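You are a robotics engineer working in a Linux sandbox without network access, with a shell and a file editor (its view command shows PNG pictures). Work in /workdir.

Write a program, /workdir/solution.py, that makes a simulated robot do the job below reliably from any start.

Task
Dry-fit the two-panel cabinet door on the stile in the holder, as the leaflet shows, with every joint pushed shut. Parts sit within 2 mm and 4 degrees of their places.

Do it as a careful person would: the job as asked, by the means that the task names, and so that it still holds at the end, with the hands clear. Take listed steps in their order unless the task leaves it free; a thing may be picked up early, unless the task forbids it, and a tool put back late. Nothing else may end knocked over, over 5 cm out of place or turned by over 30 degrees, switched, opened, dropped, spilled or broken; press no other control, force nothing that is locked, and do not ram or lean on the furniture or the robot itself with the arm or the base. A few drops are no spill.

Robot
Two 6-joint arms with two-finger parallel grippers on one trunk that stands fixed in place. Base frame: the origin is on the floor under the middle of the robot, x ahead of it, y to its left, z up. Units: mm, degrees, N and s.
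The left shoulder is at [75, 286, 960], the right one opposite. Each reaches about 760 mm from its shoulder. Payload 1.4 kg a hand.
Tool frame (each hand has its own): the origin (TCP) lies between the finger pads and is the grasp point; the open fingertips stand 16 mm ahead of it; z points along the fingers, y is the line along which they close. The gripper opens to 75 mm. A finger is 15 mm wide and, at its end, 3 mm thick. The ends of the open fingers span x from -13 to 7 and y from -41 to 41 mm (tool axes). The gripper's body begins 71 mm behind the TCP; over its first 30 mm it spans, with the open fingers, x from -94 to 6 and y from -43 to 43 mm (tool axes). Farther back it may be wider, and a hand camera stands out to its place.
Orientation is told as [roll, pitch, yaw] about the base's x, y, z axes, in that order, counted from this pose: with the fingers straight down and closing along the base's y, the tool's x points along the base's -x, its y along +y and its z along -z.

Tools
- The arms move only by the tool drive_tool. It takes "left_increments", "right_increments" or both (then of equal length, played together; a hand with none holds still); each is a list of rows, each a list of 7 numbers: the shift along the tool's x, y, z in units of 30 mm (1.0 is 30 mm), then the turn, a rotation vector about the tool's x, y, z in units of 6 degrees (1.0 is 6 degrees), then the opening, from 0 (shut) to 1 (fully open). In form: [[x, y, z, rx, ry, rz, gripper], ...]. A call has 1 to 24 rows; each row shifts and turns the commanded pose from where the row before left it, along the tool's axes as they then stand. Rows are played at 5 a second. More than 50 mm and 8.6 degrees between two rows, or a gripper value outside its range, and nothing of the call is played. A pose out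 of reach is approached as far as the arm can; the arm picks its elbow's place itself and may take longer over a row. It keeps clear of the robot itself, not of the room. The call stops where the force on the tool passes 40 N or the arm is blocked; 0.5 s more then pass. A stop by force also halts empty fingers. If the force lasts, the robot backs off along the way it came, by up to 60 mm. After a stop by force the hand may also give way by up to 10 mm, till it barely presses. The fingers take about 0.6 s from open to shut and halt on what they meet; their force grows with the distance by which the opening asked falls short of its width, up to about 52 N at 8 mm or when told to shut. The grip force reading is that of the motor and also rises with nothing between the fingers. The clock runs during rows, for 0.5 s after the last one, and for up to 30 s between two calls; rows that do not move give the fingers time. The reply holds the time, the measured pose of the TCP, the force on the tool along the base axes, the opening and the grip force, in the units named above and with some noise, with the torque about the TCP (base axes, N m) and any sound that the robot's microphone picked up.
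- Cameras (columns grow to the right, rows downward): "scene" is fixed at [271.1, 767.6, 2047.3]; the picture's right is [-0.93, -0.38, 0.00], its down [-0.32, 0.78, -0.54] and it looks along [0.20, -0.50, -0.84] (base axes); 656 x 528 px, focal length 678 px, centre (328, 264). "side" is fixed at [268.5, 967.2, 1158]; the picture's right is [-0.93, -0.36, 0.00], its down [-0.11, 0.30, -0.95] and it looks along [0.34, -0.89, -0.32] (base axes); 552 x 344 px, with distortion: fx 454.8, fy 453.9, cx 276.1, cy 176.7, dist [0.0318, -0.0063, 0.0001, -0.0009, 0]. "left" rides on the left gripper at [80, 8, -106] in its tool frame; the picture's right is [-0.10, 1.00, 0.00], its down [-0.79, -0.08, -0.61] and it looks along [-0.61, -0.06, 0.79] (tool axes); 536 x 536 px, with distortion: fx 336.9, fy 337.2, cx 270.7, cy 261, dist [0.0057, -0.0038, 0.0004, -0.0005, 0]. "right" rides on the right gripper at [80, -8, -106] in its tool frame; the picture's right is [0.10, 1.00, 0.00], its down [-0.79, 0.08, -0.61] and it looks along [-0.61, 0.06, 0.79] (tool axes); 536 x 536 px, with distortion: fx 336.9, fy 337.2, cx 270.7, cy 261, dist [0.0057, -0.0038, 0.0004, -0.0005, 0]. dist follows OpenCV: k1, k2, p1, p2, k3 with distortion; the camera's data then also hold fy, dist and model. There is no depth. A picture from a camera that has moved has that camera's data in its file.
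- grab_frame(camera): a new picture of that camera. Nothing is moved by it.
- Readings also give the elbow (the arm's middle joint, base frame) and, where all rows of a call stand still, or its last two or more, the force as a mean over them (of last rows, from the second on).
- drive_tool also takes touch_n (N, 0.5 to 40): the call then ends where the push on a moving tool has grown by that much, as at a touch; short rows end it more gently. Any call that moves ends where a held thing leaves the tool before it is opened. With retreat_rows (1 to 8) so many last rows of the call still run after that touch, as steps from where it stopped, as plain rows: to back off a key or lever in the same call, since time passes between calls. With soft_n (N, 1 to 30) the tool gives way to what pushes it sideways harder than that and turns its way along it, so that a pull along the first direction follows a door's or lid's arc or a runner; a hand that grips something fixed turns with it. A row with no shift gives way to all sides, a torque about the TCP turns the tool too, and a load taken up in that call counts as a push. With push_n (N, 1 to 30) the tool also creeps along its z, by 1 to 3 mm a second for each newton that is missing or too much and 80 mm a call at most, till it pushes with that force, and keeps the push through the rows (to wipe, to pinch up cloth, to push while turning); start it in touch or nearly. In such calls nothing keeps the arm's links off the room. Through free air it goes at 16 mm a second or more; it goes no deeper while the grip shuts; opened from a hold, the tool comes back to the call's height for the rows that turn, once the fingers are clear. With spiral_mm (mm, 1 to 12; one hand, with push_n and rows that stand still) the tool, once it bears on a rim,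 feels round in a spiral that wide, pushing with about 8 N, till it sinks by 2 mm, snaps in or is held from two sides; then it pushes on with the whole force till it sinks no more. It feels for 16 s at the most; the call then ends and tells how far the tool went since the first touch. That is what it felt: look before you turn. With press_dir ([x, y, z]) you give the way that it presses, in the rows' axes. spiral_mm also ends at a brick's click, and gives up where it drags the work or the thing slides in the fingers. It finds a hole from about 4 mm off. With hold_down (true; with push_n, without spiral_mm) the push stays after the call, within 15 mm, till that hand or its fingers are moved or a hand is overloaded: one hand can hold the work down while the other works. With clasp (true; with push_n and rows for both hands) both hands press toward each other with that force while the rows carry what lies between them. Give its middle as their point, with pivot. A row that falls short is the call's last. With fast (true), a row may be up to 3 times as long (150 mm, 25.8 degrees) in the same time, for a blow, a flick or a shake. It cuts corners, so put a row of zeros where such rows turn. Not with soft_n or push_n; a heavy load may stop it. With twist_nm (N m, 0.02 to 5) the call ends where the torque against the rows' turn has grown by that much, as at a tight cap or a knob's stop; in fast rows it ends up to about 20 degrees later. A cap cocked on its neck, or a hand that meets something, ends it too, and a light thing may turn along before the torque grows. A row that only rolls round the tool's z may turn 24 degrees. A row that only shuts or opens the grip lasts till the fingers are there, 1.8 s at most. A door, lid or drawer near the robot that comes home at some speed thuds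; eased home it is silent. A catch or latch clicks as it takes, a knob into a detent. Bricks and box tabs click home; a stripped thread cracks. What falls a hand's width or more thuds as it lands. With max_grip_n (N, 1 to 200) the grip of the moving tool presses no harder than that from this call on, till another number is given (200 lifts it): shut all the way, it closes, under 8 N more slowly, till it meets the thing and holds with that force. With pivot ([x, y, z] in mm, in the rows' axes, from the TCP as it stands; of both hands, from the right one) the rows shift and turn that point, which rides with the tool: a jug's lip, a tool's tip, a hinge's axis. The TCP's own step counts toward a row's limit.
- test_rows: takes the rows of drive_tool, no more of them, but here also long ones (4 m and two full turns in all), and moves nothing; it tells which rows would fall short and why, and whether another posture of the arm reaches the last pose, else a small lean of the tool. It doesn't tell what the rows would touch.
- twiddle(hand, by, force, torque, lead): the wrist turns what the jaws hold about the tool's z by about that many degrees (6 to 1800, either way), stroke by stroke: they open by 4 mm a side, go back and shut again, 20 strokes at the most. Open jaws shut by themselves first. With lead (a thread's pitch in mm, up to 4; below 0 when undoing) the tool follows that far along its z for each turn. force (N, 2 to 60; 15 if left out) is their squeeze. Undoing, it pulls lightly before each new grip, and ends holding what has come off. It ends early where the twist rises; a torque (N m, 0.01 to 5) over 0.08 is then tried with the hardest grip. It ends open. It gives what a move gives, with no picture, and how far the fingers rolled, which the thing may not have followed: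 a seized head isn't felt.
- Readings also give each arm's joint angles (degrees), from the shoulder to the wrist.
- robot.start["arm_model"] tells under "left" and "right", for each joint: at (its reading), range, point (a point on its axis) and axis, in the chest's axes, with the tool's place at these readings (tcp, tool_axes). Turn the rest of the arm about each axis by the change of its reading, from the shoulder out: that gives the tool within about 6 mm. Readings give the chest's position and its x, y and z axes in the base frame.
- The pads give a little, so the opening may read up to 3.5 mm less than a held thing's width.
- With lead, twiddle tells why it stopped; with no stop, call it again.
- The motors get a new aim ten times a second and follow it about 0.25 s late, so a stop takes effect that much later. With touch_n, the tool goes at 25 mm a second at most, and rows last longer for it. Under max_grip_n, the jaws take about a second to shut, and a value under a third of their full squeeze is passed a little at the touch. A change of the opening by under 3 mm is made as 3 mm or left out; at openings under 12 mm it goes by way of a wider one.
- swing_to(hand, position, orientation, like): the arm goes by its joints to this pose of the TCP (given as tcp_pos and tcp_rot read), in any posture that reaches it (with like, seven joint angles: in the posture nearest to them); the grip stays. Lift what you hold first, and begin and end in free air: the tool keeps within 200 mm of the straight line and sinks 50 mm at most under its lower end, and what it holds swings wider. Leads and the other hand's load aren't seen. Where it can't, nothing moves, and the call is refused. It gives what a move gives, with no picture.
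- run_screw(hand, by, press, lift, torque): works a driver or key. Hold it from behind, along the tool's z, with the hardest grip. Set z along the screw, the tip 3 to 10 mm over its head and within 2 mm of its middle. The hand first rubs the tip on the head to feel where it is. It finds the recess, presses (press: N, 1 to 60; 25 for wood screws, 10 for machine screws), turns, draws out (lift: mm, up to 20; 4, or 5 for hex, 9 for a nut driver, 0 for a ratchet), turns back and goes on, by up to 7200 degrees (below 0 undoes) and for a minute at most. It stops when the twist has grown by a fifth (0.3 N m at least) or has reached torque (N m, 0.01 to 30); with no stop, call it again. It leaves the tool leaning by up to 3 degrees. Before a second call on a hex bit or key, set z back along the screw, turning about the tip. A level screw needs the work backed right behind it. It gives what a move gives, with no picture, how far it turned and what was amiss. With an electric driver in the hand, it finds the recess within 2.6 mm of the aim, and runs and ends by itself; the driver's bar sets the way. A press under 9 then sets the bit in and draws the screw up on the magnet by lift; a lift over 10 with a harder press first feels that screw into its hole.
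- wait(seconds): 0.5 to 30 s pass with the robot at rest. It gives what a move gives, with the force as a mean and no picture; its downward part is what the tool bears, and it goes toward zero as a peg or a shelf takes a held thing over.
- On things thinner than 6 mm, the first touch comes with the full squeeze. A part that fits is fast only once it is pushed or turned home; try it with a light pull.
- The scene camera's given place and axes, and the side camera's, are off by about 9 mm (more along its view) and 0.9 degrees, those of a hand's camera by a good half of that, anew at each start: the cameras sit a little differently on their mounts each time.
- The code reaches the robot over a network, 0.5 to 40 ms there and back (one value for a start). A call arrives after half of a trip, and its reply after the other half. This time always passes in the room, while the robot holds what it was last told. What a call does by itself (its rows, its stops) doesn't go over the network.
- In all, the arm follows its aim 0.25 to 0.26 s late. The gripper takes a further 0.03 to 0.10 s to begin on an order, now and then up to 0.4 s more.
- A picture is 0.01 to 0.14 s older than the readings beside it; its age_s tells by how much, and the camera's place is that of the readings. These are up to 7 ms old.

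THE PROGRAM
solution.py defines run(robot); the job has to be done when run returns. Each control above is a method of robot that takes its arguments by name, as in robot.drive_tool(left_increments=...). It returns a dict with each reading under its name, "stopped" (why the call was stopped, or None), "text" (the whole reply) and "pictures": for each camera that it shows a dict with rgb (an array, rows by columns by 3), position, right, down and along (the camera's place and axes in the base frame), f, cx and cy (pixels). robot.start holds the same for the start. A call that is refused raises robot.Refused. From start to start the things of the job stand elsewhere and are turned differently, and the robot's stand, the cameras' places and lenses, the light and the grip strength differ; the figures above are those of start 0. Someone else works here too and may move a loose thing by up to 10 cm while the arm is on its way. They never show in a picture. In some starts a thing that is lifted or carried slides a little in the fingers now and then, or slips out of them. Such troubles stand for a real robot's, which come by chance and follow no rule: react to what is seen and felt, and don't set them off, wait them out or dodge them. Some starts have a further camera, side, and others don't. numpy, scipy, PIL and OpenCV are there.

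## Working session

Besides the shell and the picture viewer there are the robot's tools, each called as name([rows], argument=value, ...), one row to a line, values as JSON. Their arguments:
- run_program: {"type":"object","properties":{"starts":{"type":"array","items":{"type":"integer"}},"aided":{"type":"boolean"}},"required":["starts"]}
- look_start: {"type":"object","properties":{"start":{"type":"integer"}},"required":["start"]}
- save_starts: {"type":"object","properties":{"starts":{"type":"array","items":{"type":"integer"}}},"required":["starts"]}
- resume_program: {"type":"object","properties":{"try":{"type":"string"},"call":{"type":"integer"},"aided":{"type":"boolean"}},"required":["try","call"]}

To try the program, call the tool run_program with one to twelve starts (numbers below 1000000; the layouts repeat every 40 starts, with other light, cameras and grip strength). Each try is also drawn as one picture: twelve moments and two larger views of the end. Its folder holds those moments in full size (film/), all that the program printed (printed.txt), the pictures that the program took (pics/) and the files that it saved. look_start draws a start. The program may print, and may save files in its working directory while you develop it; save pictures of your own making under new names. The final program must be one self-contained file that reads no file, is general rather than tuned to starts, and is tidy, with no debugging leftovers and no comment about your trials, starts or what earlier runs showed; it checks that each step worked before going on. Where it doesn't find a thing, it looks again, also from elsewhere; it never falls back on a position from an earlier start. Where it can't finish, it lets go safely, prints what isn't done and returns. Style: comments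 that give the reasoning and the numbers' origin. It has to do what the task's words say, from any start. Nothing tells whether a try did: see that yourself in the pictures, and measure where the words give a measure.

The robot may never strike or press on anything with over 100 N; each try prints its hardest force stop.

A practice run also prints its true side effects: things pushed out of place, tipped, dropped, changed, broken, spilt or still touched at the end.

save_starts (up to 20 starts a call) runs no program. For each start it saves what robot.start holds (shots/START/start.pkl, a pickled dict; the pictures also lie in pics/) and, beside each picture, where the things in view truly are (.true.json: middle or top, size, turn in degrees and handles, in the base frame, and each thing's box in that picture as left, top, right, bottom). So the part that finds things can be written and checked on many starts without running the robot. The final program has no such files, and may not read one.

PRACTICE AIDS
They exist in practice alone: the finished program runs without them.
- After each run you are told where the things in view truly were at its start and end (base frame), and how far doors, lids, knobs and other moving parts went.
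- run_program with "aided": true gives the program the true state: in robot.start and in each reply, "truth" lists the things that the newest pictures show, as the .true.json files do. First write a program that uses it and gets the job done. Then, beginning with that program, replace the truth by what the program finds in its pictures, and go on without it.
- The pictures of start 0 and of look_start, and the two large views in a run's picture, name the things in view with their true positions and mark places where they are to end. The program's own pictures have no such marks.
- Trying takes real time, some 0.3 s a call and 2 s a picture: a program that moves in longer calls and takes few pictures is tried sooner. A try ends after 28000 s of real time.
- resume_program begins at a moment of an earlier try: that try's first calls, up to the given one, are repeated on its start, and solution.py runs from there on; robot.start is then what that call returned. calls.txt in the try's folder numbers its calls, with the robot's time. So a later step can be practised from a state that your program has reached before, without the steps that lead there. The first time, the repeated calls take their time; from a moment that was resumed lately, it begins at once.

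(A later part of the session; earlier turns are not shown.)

```bash
cd /workdir && ls src dev && wc -l src/*.py && cat src/a_geometry.py src/b_shapes.py
```

```text
dev:
__pycache__
all.py
ba.py
cal_006_start10.pkl
cal_006_start36.pkl
common.py
core.py
ex1.py
exlib.py
holders.pkl
hook.py
kin.py
leaf.png
m.png
mos0.png
mos1.png
mos_side.png
sim.py
t1.py
t10.py
t11.py
t2.py
t3.py
t4.py
t5.py
t6.py
t7.py
t8.py
t9.py
tab.py
vis0.py
vk.py

src:
a_geometry.py
b_shapes.py
c_vision.py
d_hand.py
e_arm.py
f_parts.py
g_cell.py
h_plan.py
i_skills.py
j_fitting.py
k_finding.py
  103 src/a_geometry.py
  165 src/b_shapes.py
  246 src/c_vision.py
  143 src/d_hand.py
  215 src/e_arm.py
  125 src/f_parts.py
  230 src/g_cell.py
  195 src/h_plan.py
   69 src/i_skills.py
  205 src/j_fitting.py
   96 src/k_finding.py
 1792 total
import contextlib
import copy
import functools
import itertools
import warnings

import cv2
import numpy as np
from scipy.optimize import least_squares
from scipy.sparse.csgraph import dijkstra
from scipy.spatial import ConvexHull
from scipy.spatial.transform import Rotation

# ---------------------------------------------------------------------------
# Poses: 4 x 4 matrices, millimetres and degrees
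# ---------------------------------------------------------------------------

DEG = np.pi / 180
EYE = np.eye(3)
X, Y, Z = EYE
DOWN = np.diag([-1.0, 1.0, -1.0])       # the tool's axes at roll = pitch = yaw = 0


def turn(axis, angle):
    """Rotation by an angle, or by an array of angles, about base axis 0, 1 or 2."""
    angle = np.asarray(angle, float) * DEG
    i, j = (axis + 1) % 3, (axis + 2) % 3
    R = np.zeros(angle.shape + (3, 3))
    R[..., axis, axis] = 1
    R[..., i, i] = R[..., j, j] = np.cos(angle)
    R[..., j, i] = np.sin(angle)
    R[..., i, j] = -np.sin(angle)
    return R


def rx(angle):
    return turn(0, angle)


def ry(angle):
    return turn(1, angle)


def rz(angle):
    return turn(2, angle)


def pose(R=EYE, p=(0, 0, 0)):
    R, p = np.asarray(R, float), np.asarray(p, float)
    T = np.zeros(np.broadcast_shapes(R.shape[:-2], p.shape[:-1]) + (4, 4))
    T[..., :3, :3], T[..., :3, 3], T[..., 3, 3] = R, p, 1
    return T


def shift(x=0.0, y=0.0, z=0.0):
    return pose(EYE, np.stack(np.broadcast_arrays(x, y, z), -1))


def inv(T):
    Rt = np.swapaxes(T[..., :3, :3], -1, -2)
    return pose(Rt, -(Rt @ T[..., :3, 3:])[..., 0])


def apply(T, points):
    """Points (n x 3, or a single one) carried by a pose or by a stack of poses."""
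    points = np.asarray(points, float)
    if points.ndim == 1:
        return T[..., :3, :3] @ points + T[..., :3, 3]
    return points @ np.swapaxes(T[..., :3, :3], -1, -2) + T[..., None, :3, 3]


def exp6(v):
    """The pose for a shift v[:3] and a rotation vector v[3:]."""
    v = np.asarray(v, float)
    R = Rotation.from_rotvec(v[..., 3:].reshape(-1, 3), degrees=True).as_matrix()
    return pose(R.reshape(v.shape[:-1] + (3, 3)), v[..., :3])


def log6(T):
    turned = Rotation.from_matrix(T[..., :3, :3].reshape(-1, 3, 3)).as_rotvec(degrees=True)
    return np.concatenate([T[..., :3, 3], turned.reshape(T.shape[:-2] + (3,))], -1)


def about(point, R):
    """The motion that turns the room by R about a point."""
    return pose(R, point - R @ point)


def norm(v):
    return np.linalg.norm(v, axis=-1)


def unit(v):
    return v / np.maximum(norm(v), 1e-9)[..., None]


def angle_between(a, b):
    return np.arccos(np.clip((unit(a) * unit(b)).sum(-1), -1, 1)) / DEG


def grid(*axes):
    """Every combination of the given values, one array for each axis."""
    return [a.ravel().astype(float) for a in np.meshgrid(*axes, indexing="ij")]


# ---------------------------------------------------------------------------
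# Shapes: convex pieces (what hides and what collides) and edges (what is seen)
# ---------------------------------------------------------------------------

TABLE = 740.0                           # height of the bench top
MORTISES = (-157.5, 0.0, 157.5)         # along a stile, from its middle
BAYS = (-81.5, 81.5)                    # middles of the two panels along a stile


def corners(lo, hi):
    return np.array(list(itertools.product(*zip(lo, hi))), float)


def bounds(points):
    lo, hi = points.min(0), points.max(0)
    return (hi + lo) / 2, (hi - lo) / 2


class Shape:
    """Edges are kept as sample points, each with its tangent and the normals of its two faces."""

    def __init__(self, spacing=4.0, colour="wood"):
        self.spacing, self.colour = spacing, colour
        self.hulls, self.planes, self.rows = [], [], []

    def solid(self, points):
        hull = ConvexHull(points)
        self.hulls.append(np.asarray(points, float)[hull.vertices])
        self.planes.append(np.unique(hull.equations.round(4), axis=0))
        return self

    def edge(self, a, b, n1, n2, into=(0, 0, 0)):
        """`into` points from the rim of a mortise or groove into that darker hollow."""
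        a, b = np.array(a, float), np.array(b, float)
        count = max(round(norm(b - a) / self.spacing), 1)
        for t in (np.arange(count) + 0.5) / count:
            self.rows.append([a + t * (b - a), (b - a) / count, n1, n2, into])

    def box(self, lo, hi):
        ends = np.array([lo, hi], float)
        for k, u, v in itertools.product(range(3), (0, 1), (0, 1)):
            i, j = (k + 1) % 3, (k + 2) % 3
            a = ends[0].copy()
            a[i], a[j] = ends[u, i], ends[v, j]
            b = a.copy()
            b[k] = ends[1, k]
            self.edge(a, b, EYE[i] * (2 * u - 1), EYE[j] * (2 * v - 1))
        return self.solid(corners(lo, hi))

    def hollow(self, x0, x1, half_width, z):
        """The rim of a mortise or groove in the face at height z."""
        normal = Z * np.sign(z)
        for side in (-1, 1):
            y = side * half_width
            self.edge((x0, y, z), (x1, y, z), normal, normal, -side * Y)
        for x, into in ((x0, X), (x1, -X)):
            self.edge((x, -half_width, z), (x, half_width, z), normal, normal, into)

    def done(self):
        rows = np.array(self.rows, float).reshape(-1, 5, 3)
        self.point, self.step, self.n1, self.n2, self.into = np.swapaxes(rows, 0, 1)
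        self.vertices = np.vstack(self.hulls)
        self.middle, self.half = bounds(self.vertices)
        self.boxes = [bounds(hull) for hull in self.hulls]
        return self


def stile_shape():
    """x along the stile, y through its thickness, the mortises in the +z face."""
    shape = Shape().box((-180, -10, -22.5), (180, 10, 22.5))
    for x in MORTISES:
        shape.hollow(x - 10.4, x + 10.4, 4.25, 22.5)
    for x in BAYS:
        shape.hollow(x - 61.5, x + 61.5, 3.45, 22.5)
    return shape.done()


def rail_shape(width, grooves):
    """x across the rail, y through its thickness, z along it; a single groove is on +x."""
    shape, half = Shape(3.0), width / 2
    shape.solid(corners((-half, -10, -65), (half, 10, 65)))
    for sx, sy in itertools.product((-1, 1), (-1, 1)):
        shape.edge((sx * half, sy * 10, -65), (sx * half, sy * 10, 65), sx * X, sy * Y)
        lip, floor = (3.45 * sy, sx * (half - 8.6)) if sx in grooves else (0, None)
        if lip:
            shape.edge((sx * half, lip, -65), (sx * half, lip, 65), sx * X, sx * X, -sy * Y)
        for sz in (-1, 1):
            z, end = 65 * sz, sz * Z
            shape.edge((0, sy * 10, z), (sx * half, sy * 10, z), sy * Y, end)
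            shape.edge((sx * half, lip, z), (sx * half, sy * 10, z), sx * X, end)
            if lip:
                shape.edge((floor, lip, z), (sx * half, lip, z), end, end)
                shape.edge((floor, 0, z), (floor, lip, z), end, end)
    for z in (-65, 65):
        shape.hollow(-10.4, 10.4, 4.25, z)
    return shape.done()


def holder_shape():
    """The origin is where the middle of the seated stile is; the plate's top is 22.5 below."""
    shape, floor = Shape(5.0), -22.5
    shape.box((-197.5, -45, floor - 12), (197.5, 45, floor))
    for s in (-1, 1):
        x0, x1 = sorted((80.4 * s, 140 * s))
        shape.box((x0, 10.4, floor), (x1, 33.7, floor + 30))
        shape.box((x0, -33.7, floor), (x1, -10.4, floor + 30))
        x0, x1 = sorted((181.2 * s, 195.4 * s))
        shape.box((x0, -30, floor), (x1, 30, floor + 15.8))
    return shape.done()


def tenon_shape():
    """20 x 8 x 39 mm, of eight-sided section, tapering by 1.3 mm toward both ends."""
    def ring(w, t, bevel, z):
        half = [(w, t - bevel), (w - bevel, t), (bevel - w, t), (-w, t - bevel)]
        return np.array([(s * x, s * y, z) for s in (1, -1) for x, y in half])

    rings = [ring(8.7, 2.8, 1.6, -19.5), ring(10, 4, 2.3, -16.8), ring(10, 4, 2.3, 16.8),
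             ring(8.7, 2.8, 1.6, 19.5)]
    faces = [unit(np.cross(np.roll(a, -1, 0) - a, b - a)) for a, b in zip(rings, rings[1:])]
    faces = [np.tile(-Z, (8, 1)), *faces, np.tile(Z, (8, 1))]
    shape = Shape(2.0).solid(np.vstack(rings))
    for k, i in itertools.product(range(4), range(8)):
        shape.edge(rings[k][i], rings[k][(i + 1) % 8], faces[k][i], faces[k + 1][i])
        if k < 3:
            shape.edge(rings[k][i], rings[k + 1][i], faces[k + 1][i - 1], faces[k + 1][i])
    return shape.done()


def leaflet_shape():
    """An A3 card that leans back by 27 degrees on a prop; the origin is on the bench."""
    shape = Shape(10.0, "white")
    rim = np.array([(-210, -96, 0), (210, -96, 0), (210, 39, 265), (-210, 39, 265)])
    face = unit(np.cross(rim[1] - rim[0], rim[2] - rim[1]))
    for a, b in zip(rim, np.roll(rim, -1, 0)):
        shape.edge(a, b, face, -face)
    shape.solid(np.vstack([rim, rim - face])).done()
    shape.middle, shape.half = bounds(corners((-210, -96, 0), (210, 97, 265)))
    shape.boxes = [bounds(corners((-210, z / 2 - 96, 0), (210, 97 - z / 5, z + 22)))
                   for z in range(0, 250, 22)]
    return shape


def block_shape(size, colour=None):
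    half = np.array(size) / 2
    return Shape(colour=colour).box(-half, half).done()


STILE = stile_shape()
NARROW_RAIL = rail_shape(45, (1,))
WIDE_RAIL = rail_shape(56, (-1, 1))
HOLDER = holder_shape()
PANEL = block_shape((121, 6, 144), "orange")
BLOCK = block_shape((116, 140, 18), "brown")
STAND = block_shape((150, 100, 26), "brown")
LEAFLET = leaflet_shape()
TENON = tenon_shape()


class Body:
    def __init__(self, name, shape, T):
        self.name, self.shape, self.T = name, shape, T
        self.carrier = None             # the block or stand that it stands in
```

```bash
cd /workdir && cat src/c_vision.py
```

```text
# ---------------------------------------------------------------------------
# Vision: the edges of known shapes are laid onto the edges in the pictures
# ---------------------------------------------------------------------------

class View:
    """One picture, with the best present estimate T of its camera's pose."""

    def __init__(self, picture):
        self.rgb = picture["rgb"]
        self.f = np.array([picture["f"], picture.get("fy", picture["f"])])
        self.centre = np.array([picture["cx"], picture["cy"]]) - 0.5
        self.dist = np.array(picture.get("dist", np.zeros(5)), float)
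        u, _, v = np.linalg.svd(np.array([picture[k] for k in ("right", "down", "along")]).T)
        self.T = pose(u @ v, picture["position"])
        self.screens = []               # parts of the robot that may stand in the way
        # Brightness and two colour differences: shaded wood is no brighter than the bench,
        # but warmer.
        r, g, b = cv2.split(cv2.GaussianBlur(self.rgb.astype(np.float32), (0, 0), 0.7))
        self.channels = cv2.merge([(r + g + b) / 3, r - b, (r + b) / 2 - g])
        self.slopes = [cv2.Sobel(self.channels, -1, *d, scale=1 / 8) for d in ((1, 0), (0, 1))]
        # In the shade all contrasts shrink with the brightness.
        self.gain = 180 / (30 + np.minimum(cv2.blur(self.channels[..., 0], (7, 7)), 170))

    def project(self, points):
        Q = (points - self.T[:3, 3]) @ self.T[:3, :3]
        depth = np.maximum(Q[..., 2], 1.0)
        x, y = Q[..., 0] / depth, Q[..., 1] / depth
        r = np.minimum(x * x + y * y, 2)
        k1, k2, p1, p2, _ = self.dist
        k = 1 + k1 * r + k2 * r * r
        return np.stack([x * k + 2 * p1 * x * y + p2 * (r + 2 * x * x),
                         y * k + 2 * p2 * x * y + p1 * (r + 2 * y * y)], -1) * self.f + self.centre

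    def shows(self, points, border=3):
        uv = self.project(points)
        size = np.array(self.rgb.shape[1::-1])
        ahead = (points - self.T[:3, 3]) @ self.T[:3, 2] > 25
        return ahead & ((uv > border) & (uv < size - 1 - border)).all(-1)


def first_hit(eye, points, bodies, grow=-0.15):
    """Where each ray from the eye first meets a body; 1 is the place of the ray's point."""
    first = np.full(len(points), np.inf)
    for body in bodies:
        back = inv(body.T)
        origin = apply(back, eye)
        rays = apply(back, points) - origin
        for planes in body.shape.planes:
            height = planes[:, :3] @ origin + planes[:, 3] - grow
            rate = rays @ planes[:, :3].T
            t = -height / np.where(np.abs(rate) < 1e-9, 1e-9, rate)
            enter = np.where(rate <= -1e-9, t, -np.inf).max(1)
            leave = np.where(rate > -1e-9, t, np.inf).min(1)
            first = np.where((enter < leave) & (enter > 0), np.minimum(first, enter), first)
    return first


class Edges:
    """The edge samples of one body that one view should show."""

    def __init__(self, view, body, scene):
        self.view, self.body = view, body
        shape, T, eye = body.shape, body.T, view.T[:3, 3]
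        sight = unit(apply(inv(T), eye) - shape.point)
        facing1, facing2 = (sight * shape.n1).sum(1), (sight * shape.n2).sum(1)
        rim = shape.into.any(1)
        P = apply(T, shape.point)
        keep = (np.maximum(facing1, facing2) > np.where(rim, 0.2, 0.02)) & view.shows(P)
        # An edge within the outline goes if it is blunt, or if a face beside it is seen edge on.
        blunt = ((shape.n1 * shape.n2).sum(1) > 0.2) & (norm(shape.n1 - shape.n2) > 0.1)
        least = np.minimum(facing1, facing2)
        keep &= (least <= 0) | ((least > 0.04) & ~blunt)
        index = np.flatnonzero(keep)
        solids = scene if body in scene else scene + [body]
        index = index[(first_hit(eye, P[index], solids) > 1)
                      & (first_hit(eye, P[index], view.screens, 0.8) > 1)]
        self.P, R = P[index], T[:3, :3]
        self.uv = view.project(self.P)
        along = view.project(self.P + shape.step[index] @ R.T) - self.uv
        self.normal = unit(along[:, ::-1] * [1, -1])
        self.rate = np.stack([((view.project(self.P + 0.1 * e) - self.uv) * self.normal).sum(1) * 10
                              for e in EYE], 1)
        # The normal is made to point off the wood: out of the outline, or into a hollow.
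        outward = np.where(rim[index, None], shape.into[index], (shape.n1 + shape.n2)[index]) @ R.T
        flip = np.where((self.rate * outward).sum(1) < 0, -1, 1)[:, None]
        self.normal, self.rate = self.normal * flip, self.rate * flip
        self.outline = outline = least[index] <= 0
        beside = self.P + unit(self.rate) * (2.5 / np.maximum(norm(self.rate), 0.1))[:, None]
        to_bench = (TABLE - eye[2]) / np.minimum(beside[:, 2] - eye[2], -1e-6)
        on_bench = (to_bench < 4) & np.isinf(first_hit(eye, beside, solids))
        self.darker_outside = rim[index] | (outline & on_bench & (shape.colour != "brown"))
        self.weight = np.minimum(norm(along) / 4, 1) * np.where(rim[index] | outline, 1.0, 0.6)

    def profiles(self, offsets):
        """Edge strength across each sample at the given offsets in pixels, and the gain there."""
        if not len(self.P):
            return np.zeros((2, 0, len(offsets)))
        where = (self.uv[:, None] + offsets[:, None] * self.normal[:, None]).astype(np.float32)
        gx, gy = [cv2.remap(g, where, None, cv2.INTER_LINEAR) for g in self.view.slopes]
        nx, ny = self.normal.T.astype(np.float32)[:, :, None, None]
        across = gx * nx + gy * ny
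        strength = norm(across)
        wrong = norm(gy * nx - gx * ny) > 0.5 * strength
        wrong |= self.darker_outside[:, None] & (across[..., 0] + across[..., 1] > 0)
        return np.array([np.where(wrong, 0.1 * strength, strength),
                         cv2.remap(self.view.gain, where, None, cv2.INTER_NEAREST)])


class Freedom:
    """Views and bodies that may be off together: by spread @ x in a frame, with x ~ N(0, 1)."""

    def __init__(self, members, frame, spread):
        spread = np.array(spread, float)
        self.members, self.frame = members, frame.copy()
        self.spread = np.diag(spread)[:, spread > 0] if spread.ndim == 1 else spread
        self.x = np.zeros(self.spread.shape[1])

    def motion(self):
        return self.frame @ exp6(self.spread @ self.x) @ inv(self.frame)

    def jacobian(self, edges):
        sign = (edges.body in self.members) - (edges.view in self.members)
        R, origin = self.frame[:3, :3], self.frame[:3, 3]
        turning = np.cross(edges.P - origin, edges.rate) * DEG
        return sign * np.hstack([edges.rate @ R, turning @ R]) @ self.spread


def on_bench(body, mm, degrees):
    return Freedom([body], pose(EYE, body.T[:3, 3]), [mm, mm, 0, 0, 0, degrees])


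def in_space(member, mm, degrees):
    return Freedom([member], member.T, [mm] * 3 + [degrees] * 3)


class Fit:
    """Moves the members of the freedoms to where the edges of `bodies` match the views best."""

    STEP = 0.5                          # pixels between two samples of a profile
    CLUSTER = 0.2                       # neighbouring samples err together, so each counts less

    def __init__(self, views, bodies, scene, freedoms, reach=12):
        self.views, self.bodies, self.scene, self.freedoms = views, bodies, scene, freedoms
        self.origin = {m: m.T for f in freedoms for m in f.members}
        self.x = np.zeros(sum(len(f.x) for f in freedoms))
        self.rng = np.random.default_rng(0)
        while reach > 5:
            self.improve(reach, starts=40)
            reach = reach / 2.5
        self.improve(4)
        self.improve(2.5)

    def place(self, x):
        self.x, at = x, 0
        for member, T in self.origin.items():
            member.T = T
        for freedom in self.freedoms:
            freedom.x = x[at:at + len(freedom.x)]
            at += len(freedom.x)
            motion = freedom.motion()
            for member in freedom.members:
                member.T = motion @ member.T

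    def improve(self, reach, starts=1):
        """One linearised round: find the peaks across all edges, then the x that meets most."""
        self.edges = [Edges(v, b, self.scene) for v in self.views for b in self.bodies]
        offsets = np.arange(-int(reach) - 1, int(reach) + 1.01, self.STEP)
        profile, gain = np.concatenate([e.profiles(offsets) for e in self.edges], 1)
        weight = np.concatenate([e.weight for e in self.edges])
        size = len(self.x)
        self.matched, self.information, self.score = np.zeros(len(weight)), np.eye(size), 0.0
        if not len(weight):
            return
        J = np.vstack([np.hstack([f.jacobian(e) for f in self.freedoms] + [e.P[:, :0]])
                       for e in self.edges])
        peak_at, peak_trust = self.nearest_peaks(profile, gain, offsets)
        rows = np.arange(len(weight))

        def lookup(dx):
            moved = dx @ J.T
            column = np.clip((moved - offsets[0]) / self.STEP + 0.5, 0, len(offsets) - 1).astype(int)
            return peak_at[rows, column] - moved, peak_trust[rows, column] * weight

        def merit(dx, width):
            miss, trust = lookup(dx)
            prior = ((self.x + dx) ** 2).sum(1) / 2
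            return (trust / (1 + (miss / width) ** 2)).sum(1) - prior / 0.6

        dx, widths = np.zeros((1, size)), (1.2, 0.8, 0.6, 0.5)
        if starts > 1 and size:
            # Starting guesses follow the prior, cut down to what the profiles can tell.
            spread = np.eye(size) + J.T @ (J * weight[:, None]) / weight.sum() * 12 / reach ** 2
            dx = self.rng.normal(size=(1200, size)) @ np.linalg.cholesky(np.linalg.inv(spread)).T
            dx[0] = 0
            rank = merit(dx, 1 + reach / 12)
            rank[0] = np.inf
            dx = dx[np.argsort(-rank)[:starts]]
            widths = np.geomspace(1 + reach / 8, 0.7, 7)
        for width in widths:
            miss, trust = lookup(dx)
            w = trust / (1 + (miss / (1.5 * width)) ** 2) ** 2 * self.CLUSTER / width ** 2
            H = np.swapaxes(J * w[:, :, None], 1, 2) @ J + np.eye(size)
            dx = dx + np.linalg.solve(H, ((w * miss) @ J - self.x - dx)[..., None])[..., 0]
        merits = merit(dx, 0.9)
        best = int(np.argmax(merits))
        miss, trust = lookup(dx[best:best + 1])
        self.matched = (trust / (1 + (miss / 1.2) ** 4))[0]
        self.information, self.score = H[best], merits[best]
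        self.place(self.x + dx[best])

    def nearest_peaks(self, profile, gain, offsets):
        """For each offset the most attractive peak near it, and how far to trust that peak."""
        left, mid, right = profile[:, :-2], profile[:, 1:-1], profile[:, 2:]
        height = np.where((mid >= left) & (mid > right) & (mid > 2), mid * gain[:, 1:-1], 0)
        place = offsets[1:-1] + self.STEP / 2 * (left - right) / np.minimum(left - 2 * mid + right,
                                                                            -1e-6)
        # Wood grain gives slopes of up to about 5 levels a pixel, true edges mostly over 12.
        trust = np.minimum(height / 12, 1) ** 1.5 * np.sqrt(
            height / np.maximum(cv2.dilate(height, np.ones((1, 13))), 1e-6))
        order = np.argsort(-height, axis=1)[:, :min(2 + len(offsets) // 10, 10)]
        place, trust = (np.take_along_axis(a, order, 1)[:, None] for a in (place, trust))
        pick = (trust / (1.5 + np.abs(place - offsets[:, None]))).argmax(2)
        return (np.take_along_axis(place[:, 0], pick, 1), np.take_along_axis(trust[:, 0], pick, 1))

    def support(self, bodies=None, view=None):
        """The share of the expected edge length that was found, and that length in samples."""
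        found = expected = at = 0
        for e in self.edges:
            if (bodies is None or e.body in bodies) and view in (None, e.view):
                found += self.matched[at:at + len(e.weight)].sum()
                expected += e.weight.sum()
            at += len(e.weight)
        return found / max(expected, 1e-6), expected

    def evidence(self, bodies):
        """Edge found less edge missed, for telling rival poses of the bodies apart."""
        share, length = self.support(bodies)
        return (share - 0.4) * length

    def covariance(self, freedom):
        """Of the freedom's shift and turn, in its own frame."""
        at = sum(len(f.x) for f in self.freedoms[:self.freedoms.index(freedom)])
        part = slice(at, at + len(freedom.x))
        return freedom.spread @ np.linalg.inv(self.information)[part, part] @ freedom.spread.T
```

```bash
cd /workdir && cat src/d_hand.py src/e_arm.py
```

```text
# ---------------------------------------------------------------------------
# The robot's own shape and kinematics; side is +1 for the left arm, -1 for the right
# ---------------------------------------------------------------------------

# Joint ranges and link lengths are those of robot.start["arm_model"], without its idle joint.
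LOW = np.array([-148, -88, 2, -88, 2, -118.0])
HIGH = np.array([173, 118, 175, 88, 178, 118.0])
UPPER_ARM, FOREARM, ELBOW_CRANK, WRIST = 264.0, 245.0, 60.0, 74.2
TOOL = np.array([44.0, 0, 166])         # from where the last two axes cross to the TCP
OPEN = 75.0
FINGERTIP = np.array([5.0, 1.63, 16])   # the tip's corner nearest the camera, off the pad's face


def links(side, q):
    """The frames after each joint, and lastly the tool's, for angles q (... x 6)."""
    q = np.moveaxis(np.asarray(q, float), -1, 0)
    frames = [pose(rz(-side * q[0]), (60, 300 * side, 960))]
    for R, step in ((ry(q[1]), (20, 0, 0)), (ry(q[2]), (0, 0, UPPER_ARM)),
                    (ry(q[3]), (-ELBOW_CRANK, 0, FOREARM)),
                    (rx(side * (90 - q[4])), (0, 0, WRIST)),
                    (rz(-side * q[5]), (0, 0, 0)), (EYE, TOOL)):
        frames.append(frames[-1] @ pose(R, step))
    return frames


def forward(side, q):
    return links(side, q)[-1]


def inverse(side, T):
    """The one set of angles for each pose, and how many mm the arm could stretch farther."""
    R = T[..., :3, :3]
    w = T[..., :3, 3] - R @ TOOL - (60, 300 * side, 960)
    heading = np.arctan2(w[..., 1], w[..., 0])
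    M = rz(-heading / DEG) @ R
    pitch = (np.arctan2(M[..., 0, 2], M[..., 2, 2]) + 1) % (2 * np.pi) - 1
    out = norm(w[..., :2]) - 20 - WRIST * np.sin(pitch)
    up = w[..., 2] - WRIST * np.cos(pitch)
    fore, span = np.hypot(FOREARM, ELBOW_CRANK), np.hypot(out, up)
    bend = np.arccos(np.clip((span ** 2 - UPPER_ARM ** 2 - fore ** 2) / (2 * UPPER_ARM * fore),
                             -1, 1))
    q2 = np.arctan2(out, up) - np.arctan2(fore * np.sin(bend), UPPER_ARM + fore * np.cos(bend))
    q3 = bend + np.arctan2(ELBOW_CRANK, FOREARM)
    q5 = np.pi / 2 + side * np.arcsin(np.clip(M[..., 1, 2], -1, 1))
    q6 = -side * np.arctan2(M[..., 1, 0], M[..., 1, 1])
    q = np.stack([-side * heading, q2, q3, pitch - q2 - q3, q5, q6], -1)
    return q / DEG, UPPER_ARM + fore - span


def jacobian(side, q, point):
    """Speed of a point on the tool (mm) and the tool's turn (radians), per radian of each joint."""
    frames = links(side, q)
    ways = (-side * Z, Y, Y, Y, -side * X, -side * Z)
    axes = np.array([f[:3, :3] @ way for f, way in zip(frames, ways)])
    levers = point - np.array([f[:3, 3] for f in frames[:6]])
    return np.vstack([np.cross(axes, levers).T, axes.T])


def camera_mount(side):
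    """The hand camera's nominal pose in the tool's frame."""
    u, _, v = np.linalg.svd([[-0.10 * side, -0.79, -0.61], [1, -0.08 * side, -0.06 * side],
                             [0, -0.61, 0.79]])
    return pose(u @ v, (80, 8 * side, -106))


# A finger in slices: z, then from and to along x, then its two faces off the pad's plane.
FINGER = np.array([[16, -6, 5, 0, 3.2], [0, -12, 5.5, 0, 5.5], [-22, -30, 6, 0.5, 13],
                   [-42, -56, 6, 2, 21], [-60, -90, 6, 3, 23]])


@functools.lru_cache(maxsize=None)
def hand_shape(opening):
    """The gripper as it hides things from a camera: two fingers, their rack and the motors."""
    shape = Shape()
    for sign in (-1, 1):
        slices = [corners((x0, sign * (opening / 2 + y0), z), (x1, sign * (opening / 2 + y1), z))
                  for z, x0, x1, y0, y1 in FINGER]
        for a, b in zip(slices, slices[1:]):
            shape.solid(np.vstack([a, b]))
    shape.solid(corners((-92, -44, -86), (5, 44, -62)))
    return shape.solid(corners((-78, -34, -270), (-10, 34, -86))).done()


def hand_balls():
    """The gripper as it collides: rows of x, y, z, radius and the way it moves as the jaws open.

    All but the fingers are a few mm too big, as they need more leeway than the fingertips.
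    """
    balls = []
    for z in (14.4, 11, 7, 3, -2, -8, -15, -23, -32, -42, -52):
        x0, x1, y0, y1 = (np.interp(-z, -FINGER[:, 0], column) for column in FINGER.T[1:])
        r = (y1 - y0) / 2
        for x in np.linspace(x0 + r, x1 - r, 4 if z > -40 else 6):
            balls += [(x, sign * (y0 + r), z, r, sign) for sign in (-1, 1)]
    balls += [(x, y, -75, 17, 0) for x, y in zip(*grid(np.linspace(-80, -8, 5), (-32, -11, 11, 32)))]
    balls += [(-44, 0, z, 36, 0) for z in (-105, -135, -166)] + [(-82, 0, -95, 20, 0)]
    balls += [(x, 0, -125 + x / 10, 9, 0) for x in range(0, 80, 12)]        # the camera's rod
    return np.array(balls + [(86, 0, -114, 24, 0)])                          # the camera


HAND_BALLS = hand_balls()
FINGER_BALLS = HAND_BALLS[:, 4] != 0
# The rest of the arm: the number of the link, then x, y, z and radius in its frame.
LINK_BALLS = np.array([(1, 0, 0, z, 48) for z in (90, 150, 210, 264)]
                      + [(2, -60, 0, z, 46) for z in (30, 85, 140, 195, 245)]
                      + [(3, -25, 0, 35, 45), (3, -62, 0, 74, 38)])
ARM_RADII = np.concatenate([HAND_BALLS[:, 3], LINK_BALLS[:, 4]])


def hand_centres(T, opening):
    spread = np.asarray(opening)[..., None, None] / 2 * np.outer(HAND_BALLS[:, 4], Y)
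    return apply(T, HAND_BALLS[:, :3] + spread)


def box_gaps(centres, radii, T, half):
    """How far balls stay off a box."""
    over = np.abs((centres - T[:3, 3]) @ T[:3, :3]) - half
    return norm(np.maximum(over, 0)) + np.minimum(over.max(-1), 0) - radii


def ball_gap(a, a_radii, b, b_radii):
    """The least gap between two sets of balls, or between stacks of such sets."""
    squares = ((a * a).sum(-1)[..., :, None] + (b * b).sum(-1)[..., None, :]
               - 2 * a @ np.swapaxes(b, -1, -2))
    return (np.sqrt(np.maximum(squares, 0)) - a_radii[:, None] - b_radii).min((-1, -2))


def body_gap(centres, radii, bodies, bench=True):
    """The least gap between each set of balls in a stack and the bodies, up to 60 mm."""
    gap = np.minimum((centres[..., 2] - TABLE - radii).min(-1) if bench else 60, 60)
    gap = gap + np.zeros(centres.shape[:-2])
    flat, radii = centres.reshape(-1, *centres.shape[-2:]), np.asarray(radii, float)
    for body in bodies if len(flat) else ():
        near = box_gaps(flat, radii, body.T @ shift(*body.shape.middle), body.shape.half)
        sets, balls = np.nonzero(near < gap.reshape(-1, 1))
        for middle, half in body.shape.boxes:
            found = box_gaps(flat[sets, balls], radii[balls], body.T @ shift(*middle), half)
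            least = gap.flatten()
            np.minimum.at(least, sets, found)
            gap = least.reshape(gap.shape)
    return gap


# ---------------------------------------------------------------------------
# One arm: where it truly is, and how to make its soft joints go where they should
# ---------------------------------------------------------------------------

# The joints act like springs to their aims (N m a degree) and trail them by their friction
# (degrees); both follow from the torques and lags that the readings show.
STIFFNESS = np.array([80, 80, 80, 10, 10, 10]) * DEG
FRICTION = np.array([0.15, 0.42, 0.12, 0.1, 0.15, 0.15])
# How far the readings may be off: six joint zeros, the shoulder's pose, the tool's pose.
DOUBT = np.array([1.5, 1.5, 1.5, 4, 2, 2, 25, 22, 10, 1, 1, 1.2, 1.5, 1.5, 1.5, 0.6, 0.6, 0.6])
WOBBLE = np.array([1.0, 1.0, 1.0, 0.25, 0.25, 0.25])     # what that model leaves unexplained
FLEX = np.array([0.3, 0.6, 0.6, 2.5, 1.5, 1.0])          # unread give of the joints under a push


class Setback(Exception):
    """A step went wrong in a way that a fresh look and another attempt may mend."""


class Arm:
    def __init__(self, robot, name):
        self.robot, self.name, self.side = robot, name, 1 if name == "left" else -1
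        self.mount = camera_mount(self.side)
        self.error, self.doubt, self.sightings = np.zeros(18), np.diag(DOUBT), []
        self.local = np.eye(4)          # what the newest picture adds to the model
        self.sag = np.zeros(6)          # how far the joints hang behind their aims, less friction
        self.opening, self.squeeze = OPEN, 200
        self.held = self.grasp = None   # the part in the jaws, and the tool's pose in its frame
        self.other, self.loaded = None, False
        self.read(robot.start)
        self.aim = self.q

    def read(self, reply):
        def get(key):
            return np.array(reply[f"{self.name}_{key}"], float)

        roll, pitch, yaw = get("tcp_rot")
        joints = np.delete(get("joint angles"), 2)
        # The pose is told more finely than the angles, but is ambiguous near a stretched arm.
        fine, _ = inverse(self.side, pose(rz(yaw) @ ry(pitch) @ rx(roll) @ DOWN, get("tcp_pos")))
        self.q = fine if np.abs(fine - joints).max() < 0.5 else joints
        self.width, self.force = float(get("grip_width")), get("wrist_force")
        self.carry()

    def carry(self):
        if self.held:
            self.held.T = self.tool() @ inv(self.grasp)

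    # -- where the arm is

    def model(self, q, error):
        return (exp6(error[..., 6:12]) @ forward(self.side, q + error[..., :6])
                @ exp6(error[..., 12:]))

    def tool(self, q=None):
        return self.local @ self.model(self.q if q is None else q, self.error)

    def solve(self, T):
        """The readings at which the tool is truly at T, and the leeway (mm) left to the limits."""
        T = inv(self.local @ exp6(self.error[6:12])) @ T @ inv(exp6(self.error[12:]))
        q, stretch = inverse(self.side, T)
        q = q - self.error[:6]
        return q, np.minimum(stretch, 2 * np.minimum(q - LOW, HIGH - q).min(-1))

    def balls(self, q=None, opening=None):
        q = self.q if q is None else q
        base = self.local @ exp6(self.error[6:12])
        frames = links(self.side, q + self.error[:6])
        rest = np.stack([apply(base @ frames[int(n)], p) for n, *p, _ in LINK_BALLS], -2)
        hand = hand_centres(self.tool(q), self.width if opening is None else opening)
        return np.concatenate([hand, rest], -2)

    def screen(self):
        return Body("hand", hand_shape(round(self.width)), self.tool())

    def camera_doubt(self):
        """The spread of the camera's pose, in its own frame."""
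        camera = self.model(self.q, self.error) @ self.mount
        moved = self.model(self.q, self.error + 0.01 * self.doubt.T) @ self.mount
        if self.loaded:
            flexed = self.model(self.q + 0.01 * np.diag(FLEX), self.error) @ self.mount
            moved = np.vstack([moved, flexed])
        spread = log6(inv(camera) @ moved).T / 0.01
        return np.linalg.cholesky(spread @ spread.T + np.diag(WOBBLE ** 2))

    def learn(self, camera, covariance):
        """Refits the model to all sightings of the camera's true pose, this one included."""
        weight = np.linalg.inv(np.linalg.cholesky(covariance + np.diag(WOBBLE ** 2)))
        self.sightings = self.sightings[:8] + self.sightings[8:][-50:] + [(self.q, camera, weight)]
        q, seen, weights = map(np.array, zip(*self.sightings))

        def misses(error):
            off = log6(inv(self.model(q, error[..., None, :]) @ self.mount) @ seen)
            return (weights @ off[..., None])[..., 0]

        for _ in range(3):
            miss = misses(self.error)
            J = ((misses(self.error + np.diag(0.01 * DOUBT)) - miss) / 0.01).reshape(18, -1).T
            trust = np.repeat(1 / (1 + (miss ** 2).sum(1) / 30), 6)[:, None]
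            H = J.T @ (trust * J) + np.eye(18)
            step = np.linalg.solve(H, (trust * J).T @ miss.ravel() + self.error / DOUBT)
            self.error = self.error - DOUBT * step
        self.doubt = DOUBT[:, None] * np.linalg.cholesky(np.linalg.inv(H))

    def fix(self, camera):
        self.local = camera @ inv(self.model(self.q, self.error) @ self.mount)

    # -- moving

    def play(self, aims, **options):
        """Sends the joints' aims as rows. After a stop the robot aims at where it stands."""
        aims = np.vstack([self.aim, np.clip(aims, LOW, HIGH)])
        poses = forward(self.side, aims)
        steps = log6(inv(poses[:-1]) @ poses[1:])
        pieces = np.maximum(norm(steps[:, :3]) / 48, norm(steps[:, 3:]) / 8.2).astype(int) + 1
        aims = np.vstack([np.linspace(a, b, n + 1)[1:] for a, b, n in zip(aims, aims[1:], pieces)])
        for at in range(0, len(aims), 24):
            poses = forward(self.side, np.vstack([self.aim, aims[at:at + 24]]))
            steps = log6(inv(poses[:-1]) @ poses[1:]) / (30, 30, 30, 6, 6, 6)
            rows = np.column_stack([steps, np.full(len(steps), self.opening / OPEN)])
            reply = self.robot.drive_tool(**{f"{self.name}_increments": rows.tolist()}, **options)
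            self.aim = aims[at:at + 24][-1]
            self.read(reply)
            self.other.read(reply)
            if reply["stopped"]:
                self.aim = self.q
                raise Setback(f"the {self.name} arm was stopped: {reply['stopped']}")

    def anchor(self):
        """Rows only tell steps, so the robot is once told in full the pose that it aims at."""
        T = forward(self.side, self.q)
        with warnings.catch_warnings():
            warnings.simplefilter("ignore")
            angles = Rotation.from_matrix(T[:3, :3] @ DOWN).as_euler("xyz", degrees=True)
        self.aim = self.q
        with contextlib.suppress(self.robot.Refused):
            self.read(self.robot.swing_to(hand=self.name, position=T[:3, 3].tolist(),
                                          orientation=angles.tolist()))

    def glide(self, aims, speed=30.0, rest=1):
        """Through the given aims at up to `speed` mm a row, starting and ending gently."""
        aims = np.vstack([self.aim, aims])
        fine = np.vstack([np.linspace(a, b, 8, endpoint=False) for a, b in zip(aims, aims[1:])]
                         + [aims[-1]])
        poses = forward(self.side, fine)
        steps = log6(inv(poses[:-1]) @ poses[1:])
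        length = np.maximum(norm(steps[:, :3]), 5 * norm(steps[:, 3:])) / speed
        way = np.concatenate([[0], np.cumsum(length + 1e-9)])
        count = int(np.ceil(way[-1] + min(2.0, way[-1])))
        pace = np.minimum(np.minimum(np.arange(count), np.arange(count)[::-1]) + 1, 3)
        marks = np.cumsum(pace) / pace.sum() * way[-1]
        rows = np.column_stack([np.interp(marks, way, column) for column in fine.T])
        self.play(np.vstack([rows] + [rows[-1]] * rest))

    def lead(self, q, force, point=(0, 0, 8)):
        """How far the aims must be ahead of the joints to exert a force at a point of the tool."""
        J = jacobian(self.side, q + self.error[:6], apply(self.model(q, self.error), point))
        return J[:3].T @ force / 1000 / STIFFNESS

    def aim_for(self, q, before):
        weight = self.lead(q, Z * self.held.kind.weight) if self.held else 0
        return q + self.sag + weight + FRICTION * np.tanh((q - before) / 0.15)

    def through(self, path, speed=30.0, free=True):
        """Takes the joints through a path of readings; in free air the sag is noted."""
        self.glide([self.aim_for(q, before) for q, before in zip(path, [self.q, *path])], speed)
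        if free:
            self.sag = np.clip(self.sag + 0.3 * (path[-1] - self.q), -3, 3)

    def straight(self, T):
        """The readings along a straight line from here to T."""
        start = self.tool()
        way = log6(inv(start) @ T)
        count = int(max(norm(way[:3]) / 12, norm(way[3:]) / 4)) + 1
        path, leeway = self.solve(start @ exp6(np.linspace(0, way, count + 1)[1:]))
        if leeway.min() < -3:
            raise Setback(f"the {self.name} arm does not reach")
        return list(path)

    def move(self, T, speed=12.0, free=True):
        self.through(self.straight(T), speed, free)

    def settle(self, T, within=1.2, tries=4, points=((0, 0, 8),)):
        """Moves to T and nudges until some points of the tool are there: the joints stick and slip."""
        self.move(T)
        goal, _ = self.solve(T)
        for _ in range(tries):
            if norm((apply(self.tool(), points) - apply(T, points)) * (1, 1, 0.5)).max() < within:
                break
            self.glide([self.aim + 0.8 * (goal - self.q)])

    def shove(self, travel, force, point):
        """Pushes straight down through a point of the tool, on something that may give by `travel`.

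        The push eases off within the same call, as one that ends under load counts as blocked.
        """
        q, _ = self.solve(shift(z=-np.linspace(0, min(travel, 14), 24)) @ self.tool())
        lead = self.lead(q[-1], -Z, point)
        step = log6(inv(forward(self.side, q[-1])) @ forward(self.side, q[-1] + lead))
        rows = int(force * max(norm(step[:3]) / 40, norm(step[3:]) / 7)) + 1      # to ease off
        forces = np.interp(range(24), (-1, int(0.6 * rows), 22 - rows, 22),
                           (0, 0.6 * force, force, 2))
        with contextlib.suppress(Setback):
            self.play((q + self.sag + np.outer(forces, lead))[::1 if force > 8 else 2])
        self.glide([self.q + self.sag + lead])

    def relax(self):
        self.glide([self.q + self.sag])

    def jaws(self, opening, squeeze=200):
        self.opening, options = float(np.clip(opening, 0, OPEN)), {}
        if squeeze != self.squeeze:
            self.squeeze = options["max_grip_n"] = squeeze
        self.play([self.aim] * 3, **options)
```

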